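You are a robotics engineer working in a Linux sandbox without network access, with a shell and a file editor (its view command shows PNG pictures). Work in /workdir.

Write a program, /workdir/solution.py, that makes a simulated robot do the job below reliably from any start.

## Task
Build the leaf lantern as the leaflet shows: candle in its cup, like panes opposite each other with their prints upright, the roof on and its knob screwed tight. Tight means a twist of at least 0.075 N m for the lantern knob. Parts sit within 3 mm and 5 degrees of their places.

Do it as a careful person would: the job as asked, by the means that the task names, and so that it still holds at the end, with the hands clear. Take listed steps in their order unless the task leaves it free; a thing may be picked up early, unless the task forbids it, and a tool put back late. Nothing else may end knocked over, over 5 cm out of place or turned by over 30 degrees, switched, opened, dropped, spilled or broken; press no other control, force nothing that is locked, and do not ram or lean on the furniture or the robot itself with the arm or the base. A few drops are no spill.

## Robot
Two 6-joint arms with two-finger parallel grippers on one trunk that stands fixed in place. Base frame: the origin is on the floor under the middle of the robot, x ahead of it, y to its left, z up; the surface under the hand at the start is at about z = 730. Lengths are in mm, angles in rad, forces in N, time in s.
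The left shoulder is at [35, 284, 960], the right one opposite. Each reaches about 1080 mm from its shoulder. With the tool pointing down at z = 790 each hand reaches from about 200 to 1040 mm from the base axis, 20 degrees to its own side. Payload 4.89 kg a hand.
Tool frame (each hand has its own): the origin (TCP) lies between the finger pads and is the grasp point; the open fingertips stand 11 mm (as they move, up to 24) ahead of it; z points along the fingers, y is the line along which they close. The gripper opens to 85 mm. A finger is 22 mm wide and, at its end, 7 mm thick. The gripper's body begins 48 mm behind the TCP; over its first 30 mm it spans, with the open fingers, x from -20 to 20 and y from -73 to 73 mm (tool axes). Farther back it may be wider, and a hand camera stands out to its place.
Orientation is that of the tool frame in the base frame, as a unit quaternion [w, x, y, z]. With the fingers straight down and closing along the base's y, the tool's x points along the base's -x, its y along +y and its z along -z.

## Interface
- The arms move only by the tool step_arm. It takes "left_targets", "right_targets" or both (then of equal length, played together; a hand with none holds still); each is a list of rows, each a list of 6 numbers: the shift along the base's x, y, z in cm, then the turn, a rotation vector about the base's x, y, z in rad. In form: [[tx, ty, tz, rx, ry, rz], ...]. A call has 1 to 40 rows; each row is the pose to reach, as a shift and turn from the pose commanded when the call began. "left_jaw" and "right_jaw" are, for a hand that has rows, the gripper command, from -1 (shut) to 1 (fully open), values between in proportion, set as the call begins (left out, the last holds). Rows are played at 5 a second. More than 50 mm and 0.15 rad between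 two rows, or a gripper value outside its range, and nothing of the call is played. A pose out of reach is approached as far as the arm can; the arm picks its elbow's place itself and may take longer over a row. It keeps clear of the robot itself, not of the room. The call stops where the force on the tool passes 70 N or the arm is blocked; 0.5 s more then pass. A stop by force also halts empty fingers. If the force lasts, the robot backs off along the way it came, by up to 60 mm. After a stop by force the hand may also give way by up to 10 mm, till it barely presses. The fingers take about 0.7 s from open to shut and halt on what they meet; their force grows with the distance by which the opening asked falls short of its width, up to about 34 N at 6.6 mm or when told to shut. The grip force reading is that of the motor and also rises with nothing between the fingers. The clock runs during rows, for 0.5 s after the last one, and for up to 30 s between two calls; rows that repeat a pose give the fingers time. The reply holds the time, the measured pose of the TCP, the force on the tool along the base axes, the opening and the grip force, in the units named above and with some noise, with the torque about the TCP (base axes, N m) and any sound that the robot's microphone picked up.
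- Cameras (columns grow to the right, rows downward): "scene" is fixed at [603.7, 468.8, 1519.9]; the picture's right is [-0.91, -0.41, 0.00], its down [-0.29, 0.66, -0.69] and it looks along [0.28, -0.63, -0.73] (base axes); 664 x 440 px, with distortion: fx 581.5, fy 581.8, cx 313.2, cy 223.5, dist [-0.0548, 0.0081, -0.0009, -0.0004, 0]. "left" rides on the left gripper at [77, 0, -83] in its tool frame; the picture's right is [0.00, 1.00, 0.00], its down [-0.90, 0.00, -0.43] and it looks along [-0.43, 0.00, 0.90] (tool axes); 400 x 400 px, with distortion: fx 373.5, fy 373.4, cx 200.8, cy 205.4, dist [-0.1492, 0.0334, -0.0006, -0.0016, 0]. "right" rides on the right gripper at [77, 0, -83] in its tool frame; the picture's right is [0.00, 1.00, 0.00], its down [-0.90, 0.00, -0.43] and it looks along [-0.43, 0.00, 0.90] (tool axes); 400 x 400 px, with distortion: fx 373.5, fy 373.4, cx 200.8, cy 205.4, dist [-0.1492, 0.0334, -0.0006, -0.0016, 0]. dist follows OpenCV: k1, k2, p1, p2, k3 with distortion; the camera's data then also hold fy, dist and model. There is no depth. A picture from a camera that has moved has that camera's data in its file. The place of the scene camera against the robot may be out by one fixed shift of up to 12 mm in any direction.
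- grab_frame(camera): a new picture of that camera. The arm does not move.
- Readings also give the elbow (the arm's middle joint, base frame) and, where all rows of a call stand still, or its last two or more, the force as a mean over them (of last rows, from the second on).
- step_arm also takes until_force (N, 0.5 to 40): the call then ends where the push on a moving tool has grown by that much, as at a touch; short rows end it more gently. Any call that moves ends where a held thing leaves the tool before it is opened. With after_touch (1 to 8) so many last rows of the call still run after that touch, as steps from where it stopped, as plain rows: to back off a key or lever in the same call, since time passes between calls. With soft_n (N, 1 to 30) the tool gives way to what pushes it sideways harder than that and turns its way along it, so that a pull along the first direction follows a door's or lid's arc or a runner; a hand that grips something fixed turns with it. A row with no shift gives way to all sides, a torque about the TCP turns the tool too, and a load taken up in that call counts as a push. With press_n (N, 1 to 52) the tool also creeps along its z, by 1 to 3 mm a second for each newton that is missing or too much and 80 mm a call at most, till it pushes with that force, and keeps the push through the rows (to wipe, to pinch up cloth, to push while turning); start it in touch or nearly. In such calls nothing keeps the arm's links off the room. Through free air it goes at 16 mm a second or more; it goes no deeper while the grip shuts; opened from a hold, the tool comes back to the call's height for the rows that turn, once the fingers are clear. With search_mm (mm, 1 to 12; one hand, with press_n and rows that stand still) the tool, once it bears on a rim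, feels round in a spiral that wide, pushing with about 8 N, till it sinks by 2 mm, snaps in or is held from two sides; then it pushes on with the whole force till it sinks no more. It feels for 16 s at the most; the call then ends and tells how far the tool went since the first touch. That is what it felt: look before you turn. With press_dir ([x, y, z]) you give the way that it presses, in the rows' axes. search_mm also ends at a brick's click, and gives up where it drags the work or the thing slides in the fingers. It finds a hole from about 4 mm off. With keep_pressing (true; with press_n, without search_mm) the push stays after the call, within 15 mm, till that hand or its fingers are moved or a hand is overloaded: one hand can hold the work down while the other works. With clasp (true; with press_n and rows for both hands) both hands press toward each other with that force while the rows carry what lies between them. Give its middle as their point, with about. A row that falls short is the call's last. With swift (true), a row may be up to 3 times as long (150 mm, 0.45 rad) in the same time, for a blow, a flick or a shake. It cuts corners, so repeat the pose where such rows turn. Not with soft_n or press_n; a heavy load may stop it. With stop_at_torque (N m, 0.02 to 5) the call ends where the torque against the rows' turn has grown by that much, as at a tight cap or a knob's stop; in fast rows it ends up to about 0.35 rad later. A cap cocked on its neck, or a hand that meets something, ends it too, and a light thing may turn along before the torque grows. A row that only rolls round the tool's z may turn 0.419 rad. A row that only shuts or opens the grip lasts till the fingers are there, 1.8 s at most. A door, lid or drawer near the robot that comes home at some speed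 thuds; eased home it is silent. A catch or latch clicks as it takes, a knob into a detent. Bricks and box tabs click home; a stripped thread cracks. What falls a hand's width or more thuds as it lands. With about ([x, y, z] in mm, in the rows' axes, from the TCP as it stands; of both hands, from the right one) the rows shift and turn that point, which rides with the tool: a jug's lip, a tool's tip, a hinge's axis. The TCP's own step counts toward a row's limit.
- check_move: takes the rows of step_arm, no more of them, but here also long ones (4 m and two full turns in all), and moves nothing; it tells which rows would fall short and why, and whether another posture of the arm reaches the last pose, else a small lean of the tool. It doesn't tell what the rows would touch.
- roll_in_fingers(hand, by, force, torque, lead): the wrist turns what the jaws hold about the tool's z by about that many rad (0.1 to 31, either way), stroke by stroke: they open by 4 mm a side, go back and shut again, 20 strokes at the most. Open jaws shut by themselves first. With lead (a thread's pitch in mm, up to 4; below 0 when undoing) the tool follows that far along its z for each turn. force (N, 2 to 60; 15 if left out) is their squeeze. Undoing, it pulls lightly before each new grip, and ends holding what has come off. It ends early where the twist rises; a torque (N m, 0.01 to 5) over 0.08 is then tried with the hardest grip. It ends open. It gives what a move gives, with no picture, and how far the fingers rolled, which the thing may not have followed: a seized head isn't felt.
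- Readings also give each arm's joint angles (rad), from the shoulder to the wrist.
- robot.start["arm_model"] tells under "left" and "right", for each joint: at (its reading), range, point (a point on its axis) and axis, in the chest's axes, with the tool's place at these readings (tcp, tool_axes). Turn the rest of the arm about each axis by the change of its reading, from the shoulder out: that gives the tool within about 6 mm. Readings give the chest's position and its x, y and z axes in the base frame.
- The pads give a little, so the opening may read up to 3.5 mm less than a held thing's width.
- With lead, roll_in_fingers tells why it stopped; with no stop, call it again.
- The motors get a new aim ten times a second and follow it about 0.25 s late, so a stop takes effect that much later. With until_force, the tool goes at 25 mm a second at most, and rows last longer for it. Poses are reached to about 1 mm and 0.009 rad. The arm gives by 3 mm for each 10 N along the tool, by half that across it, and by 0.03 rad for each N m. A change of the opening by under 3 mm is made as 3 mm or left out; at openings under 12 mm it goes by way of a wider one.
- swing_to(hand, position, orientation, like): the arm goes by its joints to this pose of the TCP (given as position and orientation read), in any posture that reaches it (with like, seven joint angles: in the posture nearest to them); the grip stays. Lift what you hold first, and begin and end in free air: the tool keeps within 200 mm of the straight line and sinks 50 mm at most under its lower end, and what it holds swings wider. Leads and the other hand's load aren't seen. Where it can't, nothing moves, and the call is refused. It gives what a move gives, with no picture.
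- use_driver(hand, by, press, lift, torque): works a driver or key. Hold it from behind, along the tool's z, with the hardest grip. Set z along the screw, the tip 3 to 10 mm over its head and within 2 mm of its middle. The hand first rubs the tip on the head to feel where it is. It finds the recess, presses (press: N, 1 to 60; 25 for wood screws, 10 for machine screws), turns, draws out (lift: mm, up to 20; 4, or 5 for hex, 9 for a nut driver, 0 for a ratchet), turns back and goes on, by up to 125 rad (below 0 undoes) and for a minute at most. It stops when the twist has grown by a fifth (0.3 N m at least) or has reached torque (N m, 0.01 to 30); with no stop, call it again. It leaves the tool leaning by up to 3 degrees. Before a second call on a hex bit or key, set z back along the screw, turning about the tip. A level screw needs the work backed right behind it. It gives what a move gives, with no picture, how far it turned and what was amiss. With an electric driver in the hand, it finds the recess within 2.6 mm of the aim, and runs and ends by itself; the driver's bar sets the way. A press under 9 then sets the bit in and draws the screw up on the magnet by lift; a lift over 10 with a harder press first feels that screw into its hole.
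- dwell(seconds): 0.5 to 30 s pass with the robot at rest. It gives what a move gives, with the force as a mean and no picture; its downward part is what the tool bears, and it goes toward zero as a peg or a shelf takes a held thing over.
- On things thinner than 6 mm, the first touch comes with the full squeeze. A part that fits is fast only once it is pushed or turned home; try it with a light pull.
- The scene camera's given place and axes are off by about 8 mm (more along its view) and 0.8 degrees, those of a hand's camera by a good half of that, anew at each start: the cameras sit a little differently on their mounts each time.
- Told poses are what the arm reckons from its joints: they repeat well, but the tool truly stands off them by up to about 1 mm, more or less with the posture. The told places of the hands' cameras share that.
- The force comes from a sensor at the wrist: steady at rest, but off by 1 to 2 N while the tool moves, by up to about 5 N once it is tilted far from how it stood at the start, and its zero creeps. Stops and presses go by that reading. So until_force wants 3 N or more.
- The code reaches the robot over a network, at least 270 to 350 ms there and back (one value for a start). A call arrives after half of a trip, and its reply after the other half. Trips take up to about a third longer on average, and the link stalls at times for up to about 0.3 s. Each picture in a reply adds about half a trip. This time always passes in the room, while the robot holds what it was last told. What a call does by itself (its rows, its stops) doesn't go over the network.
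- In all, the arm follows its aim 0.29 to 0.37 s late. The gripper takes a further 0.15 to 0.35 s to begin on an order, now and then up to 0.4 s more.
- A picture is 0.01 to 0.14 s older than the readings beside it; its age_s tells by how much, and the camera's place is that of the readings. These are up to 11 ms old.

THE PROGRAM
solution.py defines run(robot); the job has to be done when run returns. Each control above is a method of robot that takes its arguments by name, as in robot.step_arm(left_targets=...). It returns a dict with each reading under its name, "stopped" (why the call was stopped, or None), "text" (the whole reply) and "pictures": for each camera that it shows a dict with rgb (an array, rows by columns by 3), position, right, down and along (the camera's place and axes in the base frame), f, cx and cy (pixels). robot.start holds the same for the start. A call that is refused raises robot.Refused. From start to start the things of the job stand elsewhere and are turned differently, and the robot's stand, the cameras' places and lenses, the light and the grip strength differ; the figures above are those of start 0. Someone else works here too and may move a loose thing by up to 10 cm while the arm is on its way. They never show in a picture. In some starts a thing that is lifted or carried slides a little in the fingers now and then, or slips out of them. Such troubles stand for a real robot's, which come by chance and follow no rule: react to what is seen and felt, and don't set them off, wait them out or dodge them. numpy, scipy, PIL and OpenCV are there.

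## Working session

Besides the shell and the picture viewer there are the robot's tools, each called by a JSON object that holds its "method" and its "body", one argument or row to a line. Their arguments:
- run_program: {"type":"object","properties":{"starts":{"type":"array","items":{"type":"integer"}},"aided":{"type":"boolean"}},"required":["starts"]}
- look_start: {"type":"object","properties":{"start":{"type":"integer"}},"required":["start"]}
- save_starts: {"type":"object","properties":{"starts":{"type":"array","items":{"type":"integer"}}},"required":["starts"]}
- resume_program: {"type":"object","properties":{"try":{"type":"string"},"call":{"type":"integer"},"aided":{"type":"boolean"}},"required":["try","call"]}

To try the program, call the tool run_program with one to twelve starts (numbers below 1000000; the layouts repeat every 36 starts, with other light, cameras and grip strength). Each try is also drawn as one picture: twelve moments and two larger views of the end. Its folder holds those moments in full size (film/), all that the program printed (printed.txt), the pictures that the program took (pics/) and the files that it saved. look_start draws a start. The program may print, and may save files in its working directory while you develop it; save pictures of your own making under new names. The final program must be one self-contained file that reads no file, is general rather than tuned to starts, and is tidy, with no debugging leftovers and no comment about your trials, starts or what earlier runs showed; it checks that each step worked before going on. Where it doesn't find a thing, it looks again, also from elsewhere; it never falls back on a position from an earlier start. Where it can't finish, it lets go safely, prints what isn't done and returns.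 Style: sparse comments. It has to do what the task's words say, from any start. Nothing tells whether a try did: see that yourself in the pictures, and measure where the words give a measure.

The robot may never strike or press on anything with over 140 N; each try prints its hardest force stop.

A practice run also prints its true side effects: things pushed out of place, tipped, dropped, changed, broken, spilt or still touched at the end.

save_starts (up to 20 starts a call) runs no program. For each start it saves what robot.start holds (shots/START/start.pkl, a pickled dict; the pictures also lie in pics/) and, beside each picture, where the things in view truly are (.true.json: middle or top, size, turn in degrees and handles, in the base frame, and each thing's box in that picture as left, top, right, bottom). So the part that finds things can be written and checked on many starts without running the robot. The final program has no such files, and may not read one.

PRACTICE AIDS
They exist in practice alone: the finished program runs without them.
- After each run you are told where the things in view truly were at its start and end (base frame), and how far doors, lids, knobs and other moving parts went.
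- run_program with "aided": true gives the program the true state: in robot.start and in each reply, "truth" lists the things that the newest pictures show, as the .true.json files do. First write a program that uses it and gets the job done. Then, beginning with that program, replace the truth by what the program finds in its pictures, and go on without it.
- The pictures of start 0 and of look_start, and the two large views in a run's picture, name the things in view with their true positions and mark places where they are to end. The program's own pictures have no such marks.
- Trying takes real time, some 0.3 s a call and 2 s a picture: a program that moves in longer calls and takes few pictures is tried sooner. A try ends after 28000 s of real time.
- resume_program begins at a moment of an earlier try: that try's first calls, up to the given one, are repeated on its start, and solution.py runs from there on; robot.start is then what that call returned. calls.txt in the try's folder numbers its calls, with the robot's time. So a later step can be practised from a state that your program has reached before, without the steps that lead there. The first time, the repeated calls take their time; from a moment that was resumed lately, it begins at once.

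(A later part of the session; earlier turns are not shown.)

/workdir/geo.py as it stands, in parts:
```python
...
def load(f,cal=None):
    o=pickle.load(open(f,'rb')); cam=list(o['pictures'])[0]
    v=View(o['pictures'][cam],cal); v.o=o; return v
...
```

{"method": "run_program", "body": {
  "starts": [3600,3637,3676,3718,3746,3789,3824,3865,3899,3940,3978,3999]
}}

```text
start 3600: the program ran to its end; ended at 708 s after 250 calls; force stops 0; side effects: none; picture: runs/035_start3600/film.png
truly, at the start (base frame, mm): lantern cup middle [877.0, 3.0, 751.0], turned -90.0 degrees; battery candle middle [877.0, -75.0, 772.0], turned -90.0 degrees; grooved post middle [752.0, -210.0, 796.0], turned -90.0 degrees; grooved post middle [752.0, -270.0, 796.0], turned -90.0 degrees; grooved post middle [812.0, -210.0, 796.0], turned -90.0 degrees; grooved post middle [812.0, -270.0, 796.0], turned -90.0 degrees; fern pane middle [738.0, 110.0, 785.0], turned -90.0 degrees; fern pane middle [902.0, 110.0, 785.0], turned -90.0 degrees; berry pane middle [790.0, 110.0, 785.0], turned -90.0 degrees; berry pane middle [846.0, 110.0, 785.0], turned -90.0 degrees; lantern roof middle [852.0, -390.0, 772.0], turned -90.0 degrees; lantern knob middle [877.0, -143.0, 755.0], turned -90.0 degrees; slate lantern base middle [742.0, -75.0, 757.0], turned -90.0 degrees; bud posy middle [752.0, 608.0, 806.0], turned -90.0 degrees
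truly, at the end (base frame, mm): grooved post middle [790.0, -123.0, 804.0], turned -90.0 degrees; grooved post middle [790.0, -27.0, 804.0], turned -90.0 degrees; grooved post middle [694.0, -123.0, 804.0], turned -90.0 degrees; grooved post middle [694.0, -27.0, 804.0], turned -90.0 degrees; fern pane middle [694.0, -76.0, 811.0], turned -90.0 degrees; berry pane middle [742.0, -123.0, 811.0], turned 0.0 degrees; berry pane middle [742.0, -27.0, 811.0], turned 0.0 degrees; lantern roof middle [742.0, -75.0, 882.0], turned -90.0 degrees; lantern knob middle [742.0, -75.0, 917.0], turned -90.0 degrees; bud posy middle [752.0, 608.0, 806.0], turned -90.0 degrees; heather posy middle [752.0, 663.0, 806.0], turned -90.0 degrees

start 3637: the program ran to its end; ended at 698 s after 249 calls; force stops 0; side effects: none; picture: runs/035_start3637/film.png
truly, at the start (base frame, mm): lantern cup middle [877.0, 3.0, 751.0], turned -90.0 degrees; battery candle middle [877.0, -75.0, 772.0], turned -90.0 degrees; grooved post middle [752.0, -210.0, 796.0], turned -90.0 degrees; grooved post middle [752.0, -270.0, 796.0], turned -90.0 degrees; grooved post middle [812.0, -210.0, 796.0], turned -90.0 degrees; grooved post middle [812.0, -270.0, 796.0], turned -90.0 degrees; fern pane middle [738.0, 110.0, 785.0], turned -90.0 degrees; fern pane middle [902.0, 110.0, 785.0], turned -90.0 degrees; berry pane middle [790.0, 110.0, 785.0], turned -90.0 degrees; berry pane middle [846.0, 110.0, 785.0], turned -90.0 degrees; lantern roof middle [852.0, -390.0, 772.0], turned -90.0 degrees; lantern knob middle [877.0, -143.0, 755.0], turned -90.0 degrees; bud posy middle [752.0, 608.0, 806.0], turned -90.0 degrees; slate lantern base middle [742.0, -75.0, 757.0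], turned -90.0 degrees
truly, at the end (base frame, mm): grooved post middle [790.0, -27.0, 804.0], turned -90.0 degrees; grooved post middle [790.0, -123.0, 804.0], turned -90.0 degrees; grooved post middle [694.0, -123.0, 804.0], turned -90.0 degrees; grooved post middle [694.0, -27.0, 804.0], turned -89.0 degrees; fern pane middle [694.0, -75.0, 811.0], turned -90.0 degrees; berry pane middle [742.0, -123.0, 811.0], turned 0.0 degrees; berry pane middle [742.0, -27.0, 811.0], turned 0.0 degrees; lantern roof middle [742.0, -75.0, 882.0], turned -90.0 degrees; lantern knob middle [742.0, -75.0, 917.0], turned -90.0 degrees

start 3676: the program ran to its end; ended at 691 s after 250 calls; force stops 0; side effects: none; picture: runs/035_start3676/film.png
truly, at the start (base frame, mm): lantern cup middle [877.0, 53.0, 751.0], turned -90.0 degrees; battery candle middle [877.0, -25.0, 772.0], turned -90.0 degrees; grooved post middle [752.0, -160.0, 796.0], turned -90.0 degrees; grooved post middle [752.0, -220.0, 796.0], turned -90.0 degrees; grooved post middle [812.0, -160.0, 796.0], turned -90.0 degrees; grooved post middle [812.0, -220.0, 796.0], turned -90.0 degrees; fern pane middle [738.0, 160.0, 785.0], turned -90.0 degrees; fern pane middle [902.0, 160.0, 785.0], turned -90.0 degrees; berry pane middle [790.0, 160.0, 785.0], turned -90.0 degrees; berry pane middle [846.0, 160.0, 785.0], turned -90.0 degrees; lantern roof middle [852.0, -340.0, 772.0], turned -90.0 degrees; lantern knob middle [877.0, -93.0, 755.0], turned -90.0 degrees; slate lantern base middle [742.0, -25.0, 757.0], turned -90.0 degrees; lantern board middle [812.0, -25.0, 744.0], turned -90.0 degrees
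truly, at the end (base frame, mm): grooved post middle [790.0, -73.0, 804.0], turned -90.0 degrees; grooved post middle [790.0, 23.0, 804.0], turned -89.0 degrees; grooved post middle [694.0, 23.0, 804.0], turned -90.0 degrees; grooved post middle [694.0, -73.0, 804.0], turned -89.0 degrees; fern pane middle [694.0, -26.0, 811.0], turned -90.0 degrees; berry pane middle [742.0, -73.0, 811.0], turned 0.0 degrees; berry pane middle [742.0, 23.0, 811.0], turned 0.0 degrees; lantern roof middle [742.0, -25.0, 882.0], turned -89.0 degrees; lantern knob middle [742.0, -25.0, 917.0], turned -91.0 degrees; bud posy middle [752.0, 658.0, 806.0], turned -90.0 degrees

start 3718: the program ran to its end; ended at 708 s after 251 calls; force stops 0; side effects: none; picture: runs/035_start3718/film.png
truly, at the start (base frame, mm): lantern cup middle [877.0, 53.0, 751.0], turned -90.0 degrees; battery candle middle [877.0, -25.0, 772.0], turned -90.0 degrees; grooved post middle [752.0, -160.0, 796.0], turned -90.0 degrees; grooved post middle [752.0, -220.0, 796.0], turned -90.0 degrees; grooved post middle [812.0, -160.0, 796.0], turned -90.0 degrees; grooved post middle [812.0, -220.0, 796.0], turned -90.0 degrees; fern pane middle [738.0, 160.0, 785.0], turned -90.0 degrees; fern pane middle [902.0, 160.0, 785.0], turned -90.0 degrees; berry pane middle [790.0, 160.0, 785.0], turned -90.0 degrees; berry pane middle [846.0, 160.0, 785.0], turned -90.0 degrees; lantern roof middle [852.0, -340.0, 772.0], turned -90.0 degrees; lantern knob middle [877.0, -93.0, 755.0], turned -90.0 degrees; slate lantern base middle [742.0, -25.0, 757.0], turned -90.0 degrees; lantern board middle [812.0, -25.0, 744.0], turned -90.0 degrees
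truly, at the end (base frame, mm): grooved post middle [790.0, 23.0, 804.0], turned -91.0 degrees; grooved post middle [694.0, -73.0, 804.0], turned -90.0 degrees; grooved post middle [694.0, 23.0, 804.0], turned -90.0 degrees; fern pane middle [694.0, -25.0, 811.0], turned -90.0 degrees; berry pane middle [743.0, 23.0, 811.0], turned 0.0 degrees; lantern roof middle [742.0, -25.0, 882.0], turned -90.0 degrees; lantern knob middle [742.0, -25.0, 917.0], turned -88.0 degrees

start 3746: the program ran to its end; ended at 722 s after 254 calls; force stops 0; side effects: none; picture: runs/035_start3746/film.png
truly, at the start (base frame, mm): lantern cup middle [877.0, 153.0, 751.0], turned -90.0 degrees; battery candle middle [877.0, 75.0, 772.0], turned -90.0 degrees; grooved post middle [752.0, -60.0, 796.0], turned -90.0 degrees; grooved post middle [752.0, -120.0, 796.0], turned -90.0 degrees; grooved post middle [812.0, -60.0, 796.0], turned -90.0 degrees; grooved post middle [812.0, -120.0, 796.0], turned -90.0 degrees; fern pane middle [738.0, 260.0, 785.0], turned -90.0 degrees; fern pane middle [902.0, 260.0, 785.0], turned -90.0 degrees; berry pane middle [790.0, 260.0, 785.0], turned -90.0 degrees; berry pane middle [846.0, 260.0, 785.0], turned -90.0 degrees; lantern roof middle [852.0, -240.0, 772.0], turned -90.0 degrees; lantern knob middle [877.0, 7.0, 755.0], turned -90.0 degrees; slate lantern base middle [742.0, 75.0, 757.0], turned -90.0 degrees; lantern board middle [812.0, 75.0, 744.0], turned -90.0 degrees
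truly, at the end (base frame, mm): grooved post middle [790.0, 27.0, 804.0], turned -89.0 degrees; grooved post middle [790.0, 123.0, 804.0], turned -90.0 degrees; grooved post middle [694.0, 27.0, 804.0], turned -90.0 degrees; grooved post middle [694.0, 123.0, 804.0], turned -89.0 degrees; fern pane middle [694.0, 74.0, 811.0], turned -90.0 degrees; berry pane middle [742.0, 27.0, 811.0], turned 0.0 degrees; berry pane middle [741.0, 123.0, 811.0], turned 0.0 degrees; lantern roof middle [741.0, 75.0, 882.0], turned -90.0 degrees; lantern knob middle [741.0, 75.0, 917.0], turned -90.0 degrees

start 3789: the program ran to its end; ended at 699 s after 254 calls; force stops 0; side effects: none; picture: runs/035_start3789/film.png
truly, at the start (base frame, mm): lantern cup middle [877.0, 153.0, 751.0], turned -90.0 degrees; battery candle middle [877.0, 75.0, 772.0], turned -90.0 degrees; grooved post middle [752.0, -60.0, 796.0], turned -90.0 degrees; grooved post middle [752.0, -120.0, 796.0], turned -90.0 degrees; grooved post middle [812.0, -60.0, 796.0], turned -90.0 degrees; grooved post middle [812.0, -120.0, 796.0], turned -90.0 degrees; fern pane middle [738.0, 260.0, 785.0], turned -90.0 degrees; fern pane middle [902.0, 260.0, 785.0], turned -90.0 degrees; berry pane middle [790.0, 260.0, 785.0], turned -90.0 degrees; berry pane middle [846.0, 260.0, 785.0], turned -90.0 degrees; lantern roof middle [852.0, -240.0, 772.0], turned -90.0 degrees; lantern knob middle [877.0, 7.0, 755.0], turned -90.0 degrees; slate lantern base middle [742.0, 75.0, 757.0], turned -90.0 degrees
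truly, at the end (base frame, mm): grooved post middle [790.0, 123.0, 804.0], turned -89.0 degrees; grooved post middle [790.0, 27.0, 804.0], turned -90.0 degrees; grooved post middle [694.0, 123.0, 804.0], turned -90.0 degrees; grooved post middle [694.0, 27.0, 804.0], turned -89.0 degrees; fern pane middle [694.0, 74.0, 811.0], turned -90.0 degrees; berry pane middle [741.0, 27.0, 811.0], turned 0.0 degrees; berry pane middle [742.0, 123.0, 811.0], turned 0.0 degrees; lantern roof middle [742.0, 75.0, 882.0], turned -90.0 degrees; lantern knob middle [742.0, 75.0, 917.0], turned -90.0 degrees

start 3824: the program ran to its end; ended at 827 s after 286 calls; force stops 0; side effects: none; picture: runs/035_start3824/film.png
truly, at the start (base frame, mm): lantern cup middle [927.0, 103.0, 751.0], turned -90.0 degrees; battery candle middle [927.0, 25.0, 772.0], turned -90.0 degrees; grooved post middle [802.0, -110.0, 796.0], turned -90.0 degrees; grooved post middle [802.0, -170.0, 796.0], turned -90.0 degrees; grooved post middle [862.0, -110.0, 796.0], turned -90.0 degrees; grooved post middle [862.0, -170.0, 796.0], turned -90.0 degrees; fern pane middle [788.0, 210.0, 785.0], turned -90.0 degrees; fern pane middle [952.0, 210.0, 785.0], turned -90.0 degrees; berry pane middle [840.0, 210.0, 785.0], turned -90.0 degrees; berry pane middle [896.0, 210.0, 785.0], turned -90.0 degrees; lantern roof middle [902.0, -290.0, 772.0], turned -90.0 degrees; lantern knob middle [927.0, -43.0, 755.0], turned -90.0 degrees; slate lantern base middle [792.0, 25.0, 757.0], turned -90.0 degrees
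truly, at the end (base frame, mm): grooved post middle [840.0, 73.0, 804.0], turned -90.0 degrees; grooved post middle [840.0, -23.0, 804.0], turned -89.0 degrees; grooved post middle [744.0, -23.0, 804.0], turned -90.0 degrees; grooved post middle [744.0, 73.0, 804.0], turned -90.0 degrees; fern pane middle [744.0, 25.0, 811.0], turned -90.0 degrees; berry pane middle [792.0, -23.0, 811.0], turned 0.0 degrees; berry pane middle [792.0, 73.0, 811.0], turned 0.0 degrees; lantern roof middle [792.0, 25.0, 882.0], turned -89.0 degrees; lantern knob middle [792.0, 25.0, 917.0], turned -87.0 degrees

start 3865: the program ran to its end; ended at 776 s after 281 calls; force stops 0; side effects: none; picture: runs/035_start3865/film.png
truly, at the start (base frame, mm): lantern cup middle [927.0, 103.0, 751.0], turned -90.0 degrees; battery candle middle [927.0, 25.0, 772.0], turned -90.0 degrees; grooved post middle [802.0, -110.0, 796.0], turned -90.0 degrees; grooved post middle [802.0, -170.0, 796.0], turned -90.0 degrees; grooved post middle [862.0, -110.0, 796.0], turned -90.0 degrees; grooved post middle [862.0, -170.0, 796.0], turned -90.0 degrees; fern pane middle [788.0, 210.0, 785.0], turned -90.0 degrees; fern pane middle [952.0, 210.0, 785.0], turned -90.0 degrees; berry pane middle [840.0, 210.0, 785.0], turned -90.0 degrees; berry pane middle [896.0, 210.0, 785.0], turned -90.0 degrees; lantern roof middle [902.0, -290.0, 772.0], turned -90.0 degrees; lantern knob middle [927.0, -43.0, 755.0], turned -90.0 degrees; slate lantern base middle [792.0, 25.0, 757.0], turned -90.0 degrees
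truly, at the end (base frame, mm): grooved post middle [840.0, 73.0, 804.0], turned -90.0 degrees; grooved post middle [744.0, -23.0, 804.0], turned -90.0 degrees; grooved post middle [744.0, 73.0, 804.0], turned -89.0 degrees; fern pane middle [744.0, 25.0, 811.0], turned -90.0 degrees; berry pane middle [792.0, 73.0, 811.0], turned 0.0 degrees; lantern roof middle [792.0, 25.0, 882.0], turned -89.0 degrees; lantern knob middle [792.0, 25.0, 917.0], turned -89.0 degrees

start 3899: the program ran to its end; ended at 764 s after 256 calls; force stops 0; side effects: none; picture: runs/035_start3899/film.png
truly, at the start (base frame, mm): lantern cup middle [927.0, 153.0, 751.0], turned -90.0 degrees; battery candle middle [927.0, 75.0, 772.0], turned -90.0 degrees; grooved post middle [802.0, -60.0, 796.0], turned -90.0 degrees; grooved post middle [802.0, -120.0, 796.0], turned -90.0 degrees; grooved post middle [862.0, -60.0, 796.0], turned -90.0 degrees; grooved post middle [862.0, -120.0, 796.0], turned -90.0 degrees; fern pane middle [788.0, 260.0, 785.0], turned -90.0 degrees; fern pane middle [952.0, 260.0, 785.0], turned -90.0 degrees; berry pane middle [840.0, 260.0, 785.0], turned -90.0 degrees; berry pane middle [896.0, 260.0, 785.0], turned -90.0 degrees; lantern roof middle [902.0, -240.0, 772.0], turned -90.0 degrees; lantern knob middle [927.0, 7.0, 755.0], turned -90.0 degrees; slate lantern base middle [792.0, 75.0, 757.0], turned -90.0 degrees; lantern board middle [862.0, 75.0, 744.0], turned -90.0 degrees
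truly, at the end (base frame, mm): grooved post middle [840.0, 123.0, 804.0], turned -90.0 degrees; grooved post middle [744.0, 27.0, 804.0], turned -90.0 degrees; grooved post middle [744.0, 123.0, 804.0], turned -90.0 degrees; berry pane middle [792.0, 123.0, 811.0], turned 0.0 degrees; lantern roof middle [792.0, 75.0, 882.0], turned -90.0 degrees; lantern knob middle [792.0, 75.0, 917.0], turned -90.0 degrees

start 3940: the program ran to its end; ended at 738 s after 255 calls; force stops 0; side effects: none; picture: runs/035_start3940/film.png
truly, at the start (base frame, mm): lantern cup middle [927.0, 153.0, 751.0], turned -90.0 degrees; battery candle middle [927.0, 75.0, 772.0], turned -90.0 degrees; grooved post middle [802.0, -60.0, 796.0], turned -90.0 degrees; grooved post middle [802.0, -120.0, 796.0], turned -90.0 degrees; grooved post middle [862.0, -60.0, 796.0], turned -90.0 degrees; grooved post middle [862.0, -120.0, 796.0], turned -90.0 degrees; fern pane middle [788.0, 260.0, 785.0], turned -90.0 degrees; fern pane middle [952.0, 260.0, 785.0], turned -90.0 degrees; berry pane middle [840.0, 260.0, 785.0], turned -90.0 degrees; berry pane middle [896.0, 260.0, 785.0], turned -90.0 degrees; lantern roof middle [902.0, -240.0, 772.0], turned -90.0 degrees; lantern knob middle [927.0, 7.0, 755.0], turned -90.0 degrees
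truly, at the end (base frame, mm): grooved post middle [840.0, 27.0, 804.0], turned 0.0 degrees; grooved post middle [744.0, 123.0, 804.0], turned -90.0 degrees; grooved post middle [744.0, 27.0, 804.0], turned -90.0 degrees; fern pane middle [744.0, 75.0, 811.0], turned -89.0 degrees; berry pane middle [793.0, 27.0, 811.0], turned 0.0 degrees; lantern roof middle [792.0, 75.0, 882.0], turned -90.0 degrees; lantern knob middle [792.0, 75.0, 917.0], turned -89.0 degrees

start 3978: the program ran to its end; ended at 738 s after 255 calls; force stops 0; side effects: none; picture: runs/035_start3978/film.png
truly, at the start (base frame, mm): lantern cup middle [927.0, 153.0, 751.0], turned -90.0 degrees; battery candle middle [927.0, 75.0, 772.0], turned -90.0 degrees; grooved post middle [802.0, -60.0, 796.0], turned -90.0 degrees; grooved post middle [802.0, -120.0, 796.0], turned -90.0 degrees; grooved post middle [862.0, -60.0, 796.0], turned -90.0 degrees; grooved post middle [862.0, -120.0, 796.0], turned -90.0 degrees; fern pane middle [788.0, 260.0, 785.0], turned -90.0 degrees; fern pane middle [952.0, 260.0, 785.0], turned -90.0 degrees; berry pane middle [840.0, 260.0, 785.0], turned -90.0 degrees; berry pane middle [896.0, 260.0, 785.0], turned -90.0 degrees; lantern roof middle [902.0, -240.0, 772.0], turned -90.0 degrees; lantern knob middle [927.0, 7.0, 755.0], turned -90.0 degrees; slate lantern base middle [792.0, 75.0, 757.0], turned -90.0 degrees
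truly, at the end (base frame, mm): grooved post middle [840.0, 123.0, 804.0], turned -90.0 degrees; grooved post middle [744.0, 123.0, 804.0], turned -91.0 degrees; grooved post middle [744.0, 27.0, 804.0], turned -90.0 degrees; fern pane middle [744.0, 75.0, 811.0], turned -91.0 degrees; berry pane middle [792.0, 123.0, 811.0], turned 0.0 degrees; lantern roof middle [792.0, 75.0, 882.0], turned -90.0 degrees; lantern knob middle [792.0, 75.0, 917.0], turned -87.0 degrees

start 3999: the program ran to its end; ended at 722 s after 254 calls; force stops 0; side effects: none; picture: runs/035_start3999/film.png
truly, at the start (base frame, mm): lantern cup middle [877.0, 103.0, 751.0], turned -90.0 degrees; battery candle middle [877.0, 25.0, 772.0], turned -90.0 degrees; grooved post middle [752.0, -110.0, 796.0], turned -90.0 degrees; grooved post middle [752.0, -170.0, 796.0], turned -90.0 degrees; grooved post middle [812.0, -110.0, 796.0], turned -90.0 degrees; grooved post middle [812.0, -170.0, 796.0], turned -90.0 degrees; fern pane middle [738.0, 210.0, 785.0], turned -90.0 degrees; fern pane middle [902.0, 210.0, 785.0], turned -90.0 degrees; berry pane middle [790.0, 210.0, 785.0], turned -90.0 degrees; berry pane middle [846.0, 210.0, 785.0], turned -90.0 degrees; lantern roof middle [852.0, -290.0, 772.0], turned -90.0 degrees; lantern knob middle [877.0, -43.0, 755.0], turned -90.0 degrees; slate lantern base middle [742.0, 25.0, 757.0], turned -90.0 degrees; lantern board middle [812.0, 25.0, 744.0], turned -90.0 degrees
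truly, at the end (base frame, mm): grooved post middle [790.0, 73.0, 804.0], turned -91.0 degrees; grooved post middle [694.0, -23.0, 804.0], turned -90.0 degrees; grooved post middle [694.0, 73.0, 804.0], turned -90.0 degrees; fern pane middle [694.0, 25.0, 811.0], turned -90.0 degrees; berry pane middle [743.0, 73.0, 811.0], turned -1.0 degrees; lantern roof middle [742.0, 25.0, 882.0], turned -90.0 degrees; lantern knob middle [742.0, 25.0, 917.0], turned -89.0 degrees
```

```bash
cd /workdir && ls runs/035_start3824 runs/035_start3824/film | head -30; head -5 runs/035_start3824/calls.txt | cut -c1-200; for r in runs/035*; do echo $(basename $r) $(grep -ci "left the tool" $r/calls.txt) $(grep -c "rose to the torque" $r/calls.txt) "printed:[$(cat $r/printed.txt | head -c 100)]" $(ls $r/pics | grep -c png); done
```

```text
runs/035_start3824:
calls.txt
film
film.png
pics
printed.txt
solution.py

runs/035_start3824/film:
00_0s.png
01_31s.png
02_60s.png
03_110s.png
04_139s.png
05_179s.png
06_225s.png
07_289s.png
08_372s.png
09_521s.png
10_673s.png
11_827s.png
1 2.3 s step_arm
2 4.8 s step_arm
3 5.2 s grab_frame
4 9.3 s step_arm
5 12.8 s step_arm
035_start3600 0 0 printed:[] 121
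035_start3637 0 0 printed:[] 121
035_start3676 0 0 printed:[] 121
035_start3718 0 0 printed:[] 121
035_start3746 0 0 printed:[] 122
035_start3789 0 0 printed:[] 122
035_start3824 0 0 printed:[] 135
035_start3865 0 0 printed:[] 133
035_start3899 0 0 printed:[] 122
035_start3940 0 0 printed:[] 122
035_start3978 0 0 printed:[] 122
035_start3999 0 0 printed:[] 122
```

```bash
cd /workdir && ls runs/035_start3600/pics | tail -44 | tr '\n' ' '; python3 - <<'EOF'
import glob,json,re
for r in ('3824','3865'):
    print('\n',r)
    t={int(l.split()[0]):float(l.split()[1]) for l in open(f'/workdir/runs/035_start{r}/calls.txt')}
    for f in sorted(glob.glob(f'/workdir/runs/035_start{r}/pics/*.json')):
        d=json.load(open(f)); p=d['position']
        if p[2]>1150 and abs(p[1])<330 and p[0]>600 and int(re.search(r'pics/(\d+)',f).group(1))>20: print(f.split('/')[-1][:-5],[round(v) for v in p],end='; ')
EOF
```

```text
232_left.json 232_left.png 234_left.json 234_left.png 235_right.json 235_right.png 238_right.json 238_right.png 240_right.json 240_right.png 242_right.json 242_right.png 245_right.json 245_right.png 246_left.json 246_left.png 249_right.json 249_right.png 251_right.json 251_right.png 252_left.json 252_left.png 254_right.json 254_right.png 258_right.json 258_right.png 260_right.json 260_right.png 262_right.json 262_right.png 263_left.json 263_left.png 266_right.json 266_right.png 268_right.json 268_right.png 269_left.json 269_left.png 289_right.json 289_right.png 291_right.json 291_right.png 292_left.json 292_left.png 
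 3824
041_right [645, -105, 1223]; 044_right [726, -205, 1224]; 048_left [645, 156, 1224]; 050_left [726, 256, 1225]; 249_right [646, -105, 1223]; 252_right [725, -205, 1223]; 257_left [645, 157, 1224]; 259_left [725, 255, 1224]; 
 3865
040_right [646, -104, 1224]; 043_right [724, -205, 1224]; 047_left [644, 156, 1224]; 049_left [725, 254, 1225]; 245_right [644, -103, 1224]; 248_right [725, -205, 1224]; 253_left [644, 156, 1224]; 255_left [725, 255, 1225]; 
```

```bash
cd /workdir && cat > /tmp/m9.py <<'EOF'
import glob,json,re,sys,cv2,numpy as np
tiles=[]
for r in sorted(glob.glob(f'/workdir/runs/{sys.argv[1]}*')):
    F=sorted(glob.glob(r+'/pics/*.json')); F=[f for f in F if re.search(r'/\d+_(left|right)',f)]
    D=[json.load(open(f)) for f in F]
    last=F[-1]
    # the first picture of the right camera over the roof's side after the panes: take the two pictures before it
    k=[i for i,(f,d) in enumerate(zip(F,D)) if 'left' in f and d['position'][0]>600 and d['position'][2]<1010 and abs(d['position'][1])<160 and i<len(F)-12]
    a=cv2.imread(F[k[-1]][:-4]+'png'); b=cv2.imread(last[:-4]+'png')[90:290,100:300]
    t=np.hstack([cv2.resize(a[:330,35:365],(210,210),interpolation=cv2.INTER_AREA),cv2.resize(b,(210,210))])
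    cv2.putText(t,r.split('start')[1],(215,16),0,0.55,(0,0,255),2); tiles.append(t)
while len(tiles)%3: tiles.append(0*tiles[0])
cv2.imwrite('/workdir/v/a.png',np.vstack([np.hstack(tiles[i:i+3]) for i in range(0,len(tiles),3)]))
EOF
python3 /tmp/m9.py 035; python3 - <<'EOF'
import glob,re,cv2,numpy as np
rows=[]
for r,n in(('3824',249),('3865',245)):
    F=[f for f in sorted(glob.glob(f'/workdir/runs/035_start{r}/pics/*_right.png')) if int(re.search(r'pics/(\d+)',f).group(1))<=n+3][-6:]
    row=[]
    for f in F:
        a=cv2.resize(cv2.imread(f),(200,200),interpolation=cv2.INTER_AREA); cv2.putText(a,r+':'+f.split('/')[-1][:3],(4,16),0,0.5,(0,0,255),2); row.append(a)
    rows.append(np.hstack(row))
cv2.imwrite('/workdir/v/b.png',np.vstack(rows))
EOF
```

```text
(no output)
```

View /workdir/v/a.png

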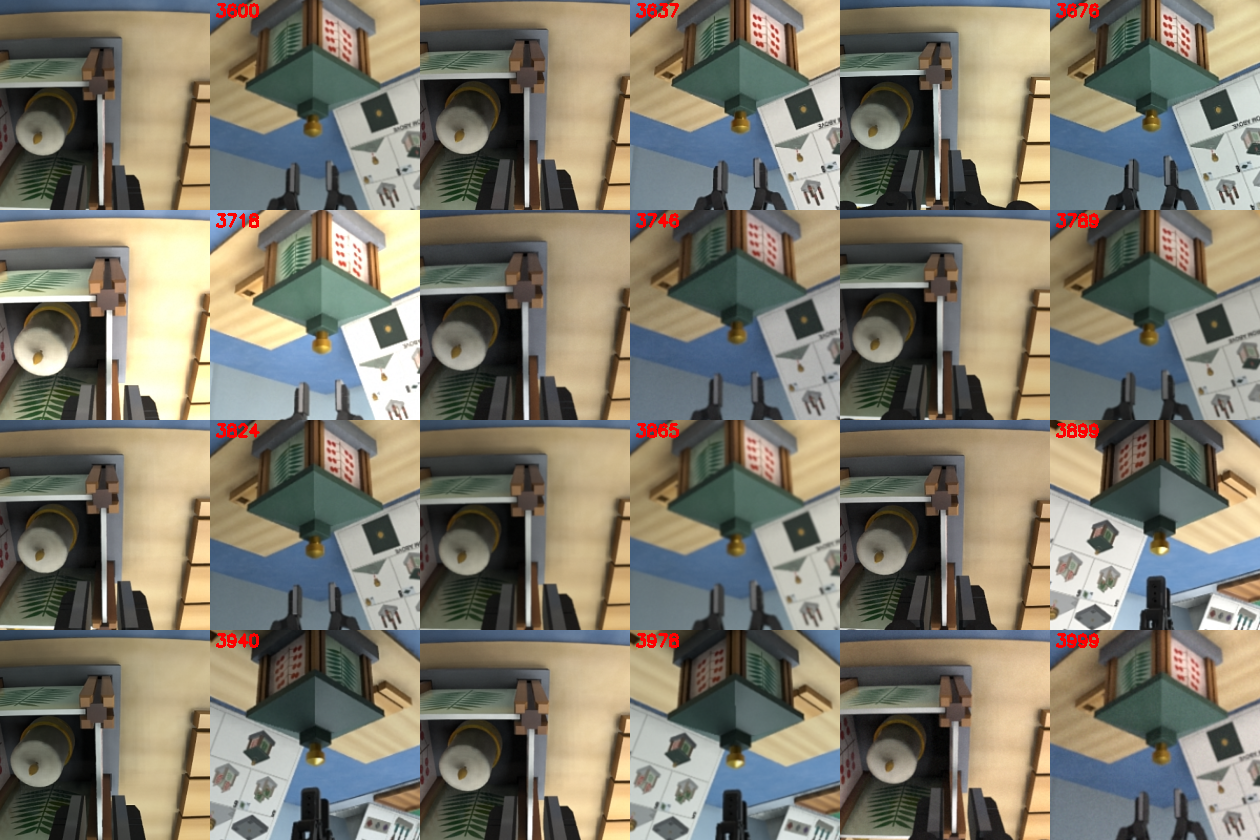

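View /workdir/v/b.png

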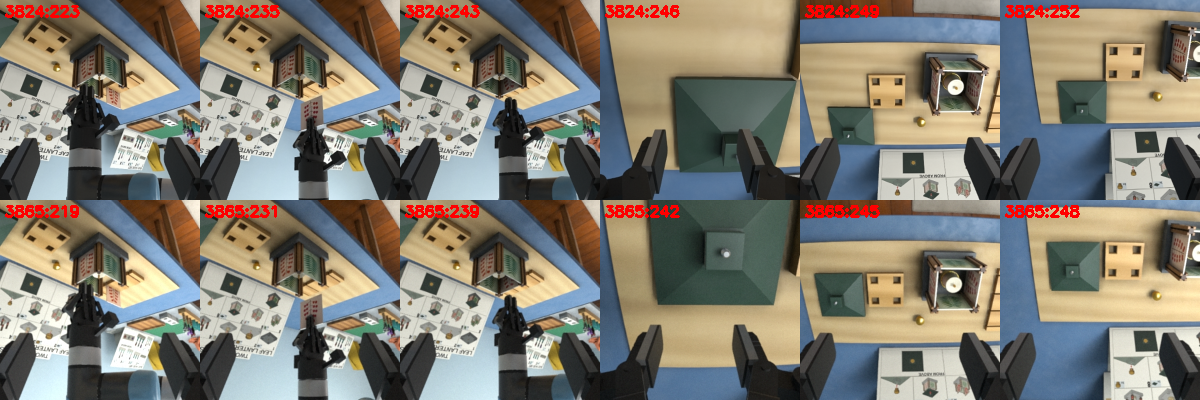

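```bash
cd /workdir && python3 - <<'EOF'
import cv2,numpy as np,glob
a=cv2.imread('runs/035_start3824/pics/243_right.png')[::-1,::-1]
b=cv2.imread(sorted(glob.glob('runs/035_start3824/film/*'))[-1])
print(b.shape)
b=cv2.resize(b,(int(b.shape[1]*600/b.shape[0]),600),interpolation=cv2.INTER_CUBIC)
cv2.imwrite('v/a.png',np.hstack([cv2.resize(a,(600,600),interpolation=cv2.INTER_CUBIC),b[:,:700]]))
EOF
```

```text
(400, 640, 3)
```

View /workdir/v/a.png

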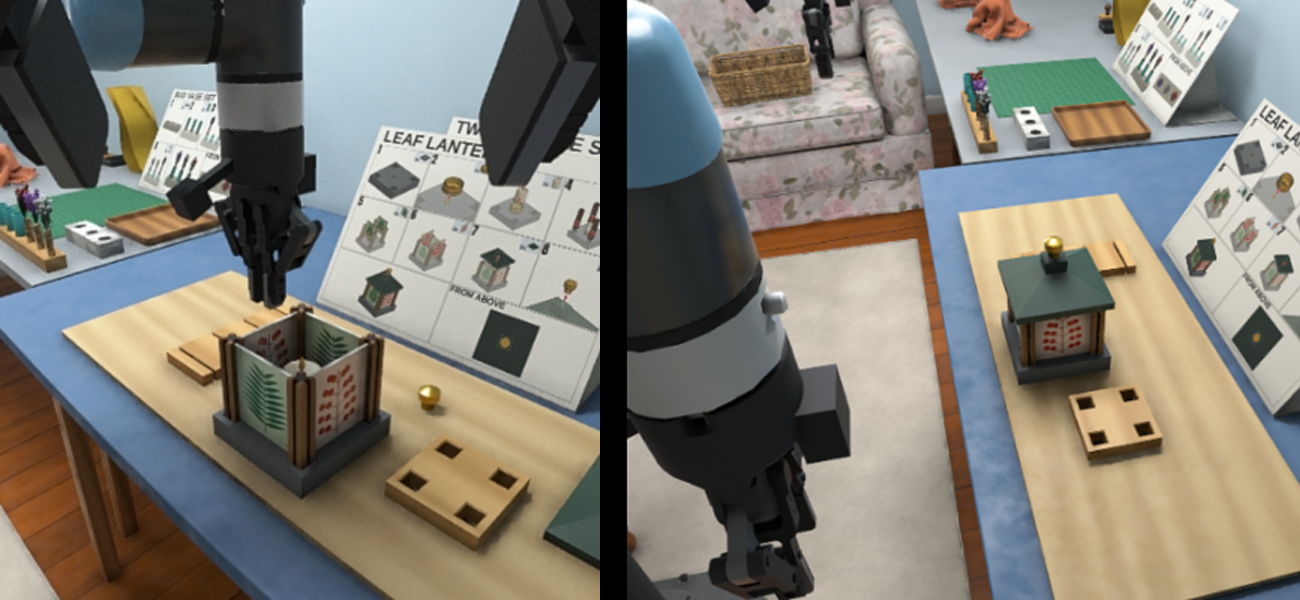

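{"method": "run_program", "body": {
  "starts": [72001,72051,72086,72116,72157,72200,72238,72276,72305,72341,72370,72396]
}}

```text
start 72001: the program ran to its end; ended at 797 s after 282 calls; force stops 0; side effects: none; picture: runs/036_start72001/film.png
truly, at the start (base frame, mm): lantern cup middle [877.0, 3.0, 751.0], turned -90.0 degrees; battery candle middle [877.0, -75.0, 772.0], turned -90.0 degrees; grooved post middle [752.0, -210.0, 796.0], turned -90.0 degrees; grooved post middle [752.0, -270.0, 796.0], turned -90.0 degrees; grooved post middle [812.0, -210.0, 796.0], turned -90.0 degrees; grooved post middle [812.0, -270.0, 796.0], turned -90.0 degrees; fern pane middle [738.0, 110.0, 785.0], turned -90.0 degrees; fern pane middle [902.0, 110.0, 785.0], turned -90.0 degrees; berry pane middle [790.0, 110.0, 785.0], turned -90.0 degrees; berry pane middle [846.0, 110.0, 785.0], turned -90.0 degrees; lantern roof middle [852.0, -390.0, 772.0], turned -90.0 degrees; lantern knob middle [877.0, -143.0, 755.0], turned -90.0 degrees; slate lantern base middle [742.0, -75.0, 757.0], turned -90.0 degrees
truly, at the end (base frame, mm): grooved post middle [790.0, -27.0, 804.0], turned -89.0 degrees; grooved post middle [694.0, -27.0, 804.0], turned -90.0 degrees; grooved post middle [694.0, -123.0, 804.0], turned -89.0 degrees; fern pane middle [694.0, -76.0, 811.0], turned -90.0 degrees; berry pane middle [742.0, -27.0, 811.0], turned 0.0 degrees; lantern roof middle [742.0, -75.0, 882.0], turned -90.0 degrees; lantern knob middle [742.0, -75.0, 917.0], turned -88.0 degrees

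start 72051: the program ran to its end; ended at 715 s after 250 calls; force stops 0; side effects: none; picture: runs/036_start72051/film.png
truly, at the start (base frame, mm): lantern cup middle [877.0, 53.0, 751.0], turned -90.0 degrees; battery candle middle [877.0, -25.0, 772.0], turned -90.0 degrees; grooved post middle [752.0, -160.0, 796.0], turned -90.0 degrees; grooved post middle [752.0, -220.0, 796.0], turned -90.0 degrees; grooved post middle [812.0, -160.0, 796.0], turned -90.0 degrees; grooved post middle [812.0, -220.0, 796.0], turned -90.0 degrees; fern pane middle [738.0, 160.0, 785.0], turned -90.0 degrees; fern pane middle [902.0, 160.0, 785.0], turned -90.0 degrees; berry pane middle [790.0, 160.0, 785.0], turned -90.0 degrees; berry pane middle [846.0, 160.0, 785.0], turned -90.0 degrees; lantern roof middle [852.0, -340.0, 772.0], turned -90.0 degrees; lantern knob middle [877.0, -93.0, 755.0], turned -90.0 degrees; slate lantern base middle [742.0, -25.0, 757.0], turned -90.0 degrees
truly, at the end (base frame, mm): grooved post middle [790.0, 23.0, 804.0], turned -90.0 degrees; grooved post middle [694.0, 23.0, 804.0], turned -89.0 degrees; grooved post middle [694.0, -73.0, 804.0], turned -90.0 degrees; fern pane middle [694.0, -25.0, 811.0], turned -90.0 degrees; berry pane middle [742.0, 23.0, 811.0], turned 0.0 degrees; lantern roof middle [742.0, -25.0, 882.0], turned -89.0 degrees; lantern knob middle [742.0, -25.0, 917.0], turned -87.0 degrees

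start 72086: the program ran to its end; ended at 711 s after 254 calls; force stops 0; side effects: none; picture: runs/036_start72086/film.png
truly, at the start (base frame, mm): lantern cup middle [877.0, 153.0, 751.0], turned -90.0 degrees; battery candle middle [877.0, 75.0, 772.0], turned -90.0 degrees; grooved post middle [752.0, -60.0, 796.0], turned -90.0 degrees; grooved post middle [752.0, -120.0, 796.0], turned -90.0 degrees; grooved post middle [812.0, -60.0, 796.0], turned -90.0 degrees; grooved post middle [812.0, -120.0, 796.0], turned -90.0 degrees; fern pane middle [738.0, 260.0, 785.0], turned -90.0 degrees; fern pane middle [902.0, 260.0, 785.0], turned -90.0 degrees; berry pane middle [790.0, 260.0, 785.0], turned -90.0 degrees; berry pane middle [846.0, 260.0, 785.0], turned -90.0 degrees; lantern roof middle [852.0, -240.0, 772.0], turned -90.0 degrees; lantern knob middle [877.0, 7.0, 755.0], turned -90.0 degrees; slate lantern base middle [742.0, 75.0, 757.0], turned -90.0 degrees
truly, at the end (base frame, mm): grooved post middle [790.0, 123.0, 804.0], turned -89.0 degrees; grooved post middle [694.0, 123.0, 804.0], turned -90.0 degrees; grooved post middle [694.0, 27.0, 804.0], turned -89.0 degrees; fern pane middle [694.0, 75.0, 811.0], turned -90.0 degrees; berry pane middle [741.0, 123.0, 811.0], turned 0.0 degrees; lantern roof middle [742.0, 75.0, 882.0], turned -89.0 degrees; lantern knob middle [742.0, 75.0, 917.0], turned -88.0 degrees

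start 72116: the program ran to its end; ended at 731 s after 255 calls; force stops 0; side effects: none; picture: runs/036_start72116/film.png
truly, at the start (base frame, mm): lantern cup middle [927.0, 103.0, 751.0], turned -90.0 degrees; battery candle middle [927.0, 25.0, 772.0], turned -90.0 degrees; grooved post middle [802.0, -110.0, 796.0], turned -90.0 degrees; grooved post middle [802.0, -170.0, 796.0], turned -90.0 degrees; grooved post middle [862.0, -110.0, 796.0], turned -90.0 degrees; grooved post middle [862.0, -170.0, 796.0], turned -90.0 degrees; fern pane middle [788.0, 210.0, 785.0], turned -90.0 degrees; fern pane middle [952.0, 210.0, 785.0], turned -90.0 degrees; berry pane middle [840.0, 210.0, 785.0], turned -90.0 degrees; berry pane middle [896.0, 210.0, 785.0], turned -90.0 degrees; lantern roof middle [902.0, -290.0, 772.0], turned -90.0 degrees; lantern knob middle [927.0, -43.0, 755.0], turned -90.0 degrees; slate lantern base middle [792.0, 25.0, 757.0], turned -90.0 degrees
truly, at the end (base frame, mm): grooved post middle [840.0, 73.0, 804.0], turned -90.0 degrees; grooved post middle [840.0, -23.0, 804.0], turned -90.0 degrees; grooved post middle [744.0, 73.0, 804.0], turned -90.0 degrees; grooved post middle [744.0, -23.0, 804.0], turned -90.0 degrees; fern pane middle [743.0, 24.0, 811.0], turned -90.0 degrees; berry pane middle [791.0, -23.0, 811.0], turned 0.0 degrees; berry pane middle [792.0, 73.0, 811.0], turned 0.0 degrees; lantern roof middle [792.0, 25.0, 882.0], turned -90.0 degrees; lantern knob middle [792.0, 25.0, 917.0], turned -91.0 degrees

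start 72157: the program ran to its end; ended at 952 s after 341 calls; force stops 0; side effects: none; picture: runs/036_start72157/film.png
truly, at the start (base frame, mm): lantern cup middle [927.0, 103.0, 751.0], turned -90.0 degrees; battery candle middle [927.0, 25.0, 772.0], turned -90.0 degrees; grooved post middle [802.0, -110.0, 796.0], turned -90.0 degrees; grooved post middle [802.0, -170.0, 796.0], turned -90.0 degrees; grooved post middle [862.0, -110.0, 796.0], turned -90.0 degrees; grooved post middle [862.0, -170.0, 796.0], turned -90.0 degrees; fern pane middle [788.0, 210.0, 785.0], turned -90.0 degrees; fern pane middle [952.0, 210.0, 785.0], turned -90.0 degrees; berry pane middle [840.0, 210.0, 785.0], turned -90.0 degrees; berry pane middle [896.0, 210.0, 785.0], turned -90.0 degrees; lantern roof middle [902.0, -290.0, 772.0], turned -90.0 degrees; lantern knob middle [927.0, -43.0, 755.0], turned -90.0 degrees
truly, at the end (base frame, mm): grooved post middle [840.0, 73.0, 804.0], turned -89.0 degrees; grooved post middle [744.0, -23.0, 804.0], turned -89.0 degrees; grooved post middle [744.0, 73.0, 804.0], turned -89.0 degrees; fern pane middle [744.0, 24.0, 811.0], turned -89.0 degrees; berry pane middle [792.0, 73.0, 811.0], turned 0.0 degrees; lantern roof middle [792.0, 25.0, 882.0], turned -89.0 degrees; lantern knob middle [792.0, 25.0, 917.0], turned -87.0 degrees

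start 72200: the program ran to its end; ended at 764 s after 260 calls; force stops 0; side effects: none; picture: runs/036_start72200/film.png
truly, at the start (base frame, mm): lantern cup middle [927.0, 153.0, 751.0], turned -90.0 degrees; battery candle middle [927.0, 75.0, 772.0], turned -90.0 degrees; grooved post middle [802.0, -60.0, 796.0], turned -90.0 degrees; grooved post middle [802.0, -120.0, 796.0], turned -90.0 degrees; grooved post middle [862.0, -60.0, 796.0], turned -90.0 degrees; grooved post middle [862.0, -120.0, 796.0], turned -90.0 degrees; fern pane middle [788.0, 260.0, 785.0], turned -90.0 degrees; fern pane middle [952.0, 260.0, 785.0], turned -90.0 degrees; berry pane middle [840.0, 260.0, 785.0], turned -90.0 degrees; berry pane middle [896.0, 260.0, 785.0], turned -90.0 degrees; lantern roof middle [902.0, -240.0, 772.0], turned -90.0 degrees; lantern knob middle [927.0, 7.0, 755.0], turned -90.0 degrees; slate lantern base middle [792.0, 75.0, 757.0], turned -90.0 degrees
truly, at the end (base frame, mm): grooved post middle [840.0, 27.0, 804.0], turned 180.0 degrees; grooved post middle [744.0, 27.0, 804.0], turned -89.0 degrees; berry pane middle [793.0, 27.0, 811.0], turned 0.0 degrees; lantern roof middle [792.0, 75.0, 882.0], turned -90.0 degrees; lantern knob middle [792.0, 75.0, 917.0], turned -89.0 degrees

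start 72238: the program ran to its end; ended at 734 s after 255 calls; force stops 0; side effects: none; picture: runs/036_start72238/film.png
truly, at the start (base frame, mm): lantern cup middle [927.0, 153.0, 751.0], turned -90.0 degrees; battery candle middle [927.0, 75.0, 772.0], turned -90.0 degrees; grooved post middle [802.0, -60.0, 796.0], turned -90.0 degrees; grooved post middle [802.0, -120.0, 796.0], turned -90.0 degrees; grooved post middle [862.0, -60.0, 796.0], turned -90.0 degrees; grooved post middle [862.0, -120.0, 796.0], turned -90.0 degrees; fern pane middle [788.0, 260.0, 785.0], turned -90.0 degrees; fern pane middle [952.0, 260.0, 785.0], turned -90.0 degrees; berry pane middle [840.0, 260.0, 785.0], turned -90.0 degrees; berry pane middle [896.0, 260.0, 785.0], turned -90.0 degrees; lantern roof middle [902.0, -240.0, 772.0], turned -90.0 degrees; lantern knob middle [927.0, 7.0, 755.0], turned -90.0 degrees; slate lantern base middle [792.0, 75.0, 757.0], turned -90.0 degrees
truly, at the end (base frame, mm): grooved post middle [840.0, 123.0, 804.0], turned -90.0 degrees; grooved post middle [744.0, 123.0, 804.0], turned -89.0 degrees; berry pane middle [792.0, 124.0, 811.0], turned 0.0 degrees; lantern roof middle [792.0, 75.0, 882.0], turned -90.0 degrees; lantern knob middle [792.0, 75.0, 917.0], turned -88.0 degrees

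start 72276: the program ran to its end; ended at 836 s after 292 calls; force stops 0; side effects: none; picture: runs/036_start72276/film.png
truly, at the start (base frame, mm): lantern cup middle [927.0, 153.0, 751.0], turned -90.0 degrees; battery candle middle [927.0, 75.0, 772.0], turned -90.0 degrees; grooved post middle [802.0, -60.0, 796.0], turned -90.0 degrees; grooved post middle [802.0, -120.0, 796.0], turned -90.0 degrees; grooved post middle [862.0, -60.0, 796.0], turned -90.0 degrees; grooved post middle [862.0, -120.0, 796.0], turned -90.0 degrees; fern pane middle [788.0, 260.0, 785.0], turned -90.0 degrees; fern pane middle [952.0, 260.0, 785.0], turned -90.0 degrees; berry pane middle [840.0, 260.0, 785.0], turned -90.0 degrees; berry pane middle [896.0, 260.0, 785.0], turned -90.0 degrees; lantern roof middle [902.0, -240.0, 772.0], turned -90.0 degrees; lantern knob middle [927.0, 7.0, 755.0], turned -90.0 degrees; slate lantern base middle [792.0, 75.0, 757.0], turned -90.0 degrees
truly, at the end (base frame, mm): grooved post middle [840.0, 123.0, 804.0], turned -90.0 degrees; grooved post middle [744.0, 27.0, 804.0], turned -90.0 degrees; grooved post middle [744.0, 123.0, 804.0], turned -89.0 degrees; fern pane middle [744.0, 75.0, 811.0], turned -90.0 degrees; berry pane middle [792.0, 123.0, 811.0], turned 0.0 degrees; lantern roof middle [792.0, 75.0, 882.0], turned -89.0 degrees; lantern knob middle [792.0, 75.0, 917.0], turned -91.0 degrees

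start 72305: the program ran to its end; ended at 789 s after 280 calls; force stops 0; side effects: none; picture: runs/036_start72305/film.png
truly, at the start (base frame, mm): lantern cup middle [877.0, 103.0, 751.0], turned -90.0 degrees; battery candle middle [877.0, 25.0, 772.0], turned -90.0 degrees; grooved post middle [752.0, -110.0, 796.0], turned -90.0 degrees; grooved post middle [752.0, -170.0, 796.0], turned -90.0 degrees; grooved post middle [812.0, -110.0, 796.0], turned -90.0 degrees; grooved post middle [812.0, -170.0, 796.0], turned -90.0 degrees; fern pane middle [738.0, 210.0, 785.0], turned -90.0 degrees; fern pane middle [902.0, 210.0, 785.0], turned -90.0 degrees; berry pane middle [790.0, 210.0, 785.0], turned -90.0 degrees; berry pane middle [846.0, 210.0, 785.0], turned -90.0 degrees; lantern roof middle [852.0, -290.0, 772.0], turned -90.0 degrees; lantern knob middle [877.0, -43.0, 755.0], turned -90.0 degrees; slate lantern base middle [742.0, 25.0, 757.0], turned -90.0 degrees
truly, at the end (base frame, mm): grooved post middle [790.0, 73.0, 804.0], turned -90.0 degrees; grooved post middle [694.0, 73.0, 804.0], turned -89.0 degrees; grooved post middle [694.0, -23.0, 804.0], turned -90.0 degrees; fern pane middle [694.0, 26.0, 811.0], turned -90.0 degrees; berry pane middle [742.0, 74.0, 811.0], turned 0.0 degrees; lantern roof middle [742.0, 25.0, 882.0], turned -90.0 degrees; lantern knob middle [742.0, 25.0, 917.0], turned -88.0 degrees; bud posy middle [752.0, 708.0, 806.0], turned -90.0 degrees

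start 72341: the program ran to its end; ended at 748 s after 256 calls; force stops 0; side effects: none; picture: runs/036_start72341/film.png
truly, at the start (base frame, mm): lantern cup middle [877.0, 103.0, 751.0], turned -90.0 degrees; battery candle middle [877.0, 25.0, 772.0], turned -90.0 degrees; grooved post middle [752.0, -110.0, 796.0], turned -90.0 degrees; grooved post middle [752.0, -170.0, 796.0], turned -90.0 degrees; grooved post middle [812.0, -110.0, 796.0], turned -90.0 degrees; grooved post middle [812.0, -170.0, 796.0], turned -90.0 degrees; fern pane middle [738.0, 210.0, 785.0], turned -90.0 degrees; fern pane middle [902.0, 210.0, 785.0], turned -90.0 degrees; berry pane middle [790.0, 210.0, 785.0], turned -90.0 degrees; berry pane middle [846.0, 210.0, 785.0], turned -90.0 degrees; lantern roof middle [852.0, -290.0, 772.0], turned -90.0 degrees; lantern knob middle [877.0, -43.0, 755.0], turned -90.0 degrees; slate lantern base middle [742.0, 25.0, 757.0], turned -90.0 degrees; lantern board middle [812.0, 25.0, 744.0], turned -90.0 degrees
truly, at the end (base frame, mm): grooved post middle [790.0, 73.0, 804.0], turned -90.0 degrees; grooved post middle [790.0, -23.0, 804.0], turned -89.0 degrees; grooved post middle [694.0, 73.0, 804.0], turned -89.0 degrees; grooved post middle [694.0, -23.0, 804.0], turned -90.0 degrees; fern pane middle [694.0, 25.0, 811.0], turned -90.0 degrees; berry pane middle [743.0, -23.0, 811.0], turned 0.0 degrees; berry pane middle [742.0, 73.0, 811.0], turned 0.0 degrees; lantern roof middle [742.0, 25.0, 882.0], turned -90.0 degrees; lantern knob middle [743.0, 25.0, 917.0], turned -89.0 degrees; bud posy middle [752.0, 708.0, 806.0], turned -90.0 degrees

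start 72370: the program ran to its end; ended at 768 s after 277 calls; force stops 0; side effects: none; picture: runs/036_start72370/film.png
truly, at the start (base frame, mm): lantern cup middle [877.0, 53.0, 751.0], turned -90.0 degrees; battery candle middle [877.0, -25.0, 772.0], turned -90.0 degrees; grooved post middle [752.0, -160.0, 796.0], turned -90.0 degrees; grooved post middle [752.0, -220.0, 796.0], turned -90.0 degrees; grooved post middle [812.0, -160.0, 796.0], turned -90.0 degrees; grooved post middle [812.0, -220.0, 796.0], turned -90.0 degrees; fern pane middle [738.0, 160.0, 785.0], turned -90.0 degrees; fern pane middle [902.0, 160.0, 785.0], turned -90.0 degrees; berry pane middle [790.0, 160.0, 785.0], turned -90.0 degrees; berry pane middle [846.0, 160.0, 785.0], turned -90.0 degrees; lantern roof middle [852.0, -340.0, 772.0], turned -90.0 degrees; lantern knob middle [877.0, -93.0, 755.0], turned -90.0 degrees; slate lantern base middle [742.0, -25.0, 757.0], turned -90.0 degrees
truly, at the end (base frame, mm): grooved post middle [790.0, -73.0, 804.0], turned -90.0 degrees; grooved post middle [790.0, 23.0, 804.0], turned -90.0 degrees; grooved post middle [694.0, -73.0, 804.0], turned -91.0 degrees; grooved post middle [694.0, 23.0, 804.0], turned -90.0 degrees; fern pane middle [694.0, -26.0, 811.0], turned -90.0 degrees; berry pane middle [741.0, -74.0, 811.0], turned 0.0 degrees; berry pane middle [743.0, 23.0, 811.0], turned 0.0 degrees; lantern roof middle [742.0, -25.0, 882.0], turned -90.0 degrees; lantern knob middle [742.0, -25.0, 917.0], turned -88.0 degrees; bud posy middle [752.0, 658.0, 806.0], turned -90.0 degrees; heather posy middle [752.0, 713.0, 806.0], turned -90.0 degrees

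start 72396: the program ran to its end; ended at 775 s after 277 calls; force stops 0; side effects: none; picture: runs/036_start72396/film.png
truly, at the start (base frame, mm): lantern cup middle [877.0, 3.0, 751.0], turned -90.0 degrees; battery candle middle [877.0, -75.0, 772.0], turned -90.0 degrees; grooved post middle [752.0, -210.0, 796.0], turned -90.0 degrees; grooved post middle [752.0, -270.0, 796.0], turned -90.0 degrees; grooved post middle [812.0, -210.0, 796.0], turned -90.0 degrees; grooved post middle [812.0, -270.0, 796.0], turned -90.0 degrees; fern pane middle [738.0, 110.0, 785.0], turned -90.0 degrees; fern pane middle [902.0, 110.0, 785.0], turned -90.0 degrees; berry pane middle [790.0, 110.0, 785.0], turned -90.0 degrees; berry pane middle [846.0, 110.0, 785.0], turned -90.0 degrees; lantern roof middle [852.0, -390.0, 772.0], turned -90.0 degrees; lantern knob middle [877.0, -143.0, 755.0], turned -90.0 degrees; slate lantern base middle [742.0, -75.0, 757.0], turned -90.0 degrees; lantern board middle [812.0, -75.0, 744.0], turned -90.0 degrees
truly, at the end (base frame, mm): grooved post middle [790.0, -27.0, 804.0], turned -89.0 degrees; grooved post middle [694.0, -27.0, 804.0], turned -90.0 degrees; grooved post middle [694.0, -123.0, 804.0], turned -90.0 degrees; fern pane middle [694.0, -76.0, 811.0], turned -90.0 degrees; berry pane middle [742.0, -27.0, 811.0], turned 0.0 degrees; lantern roof middle [742.0, -75.0, 882.0], turned -90.0 degrees; lantern knob middle [742.0, -75.0, 917.0], turned -88.0 degrees
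```

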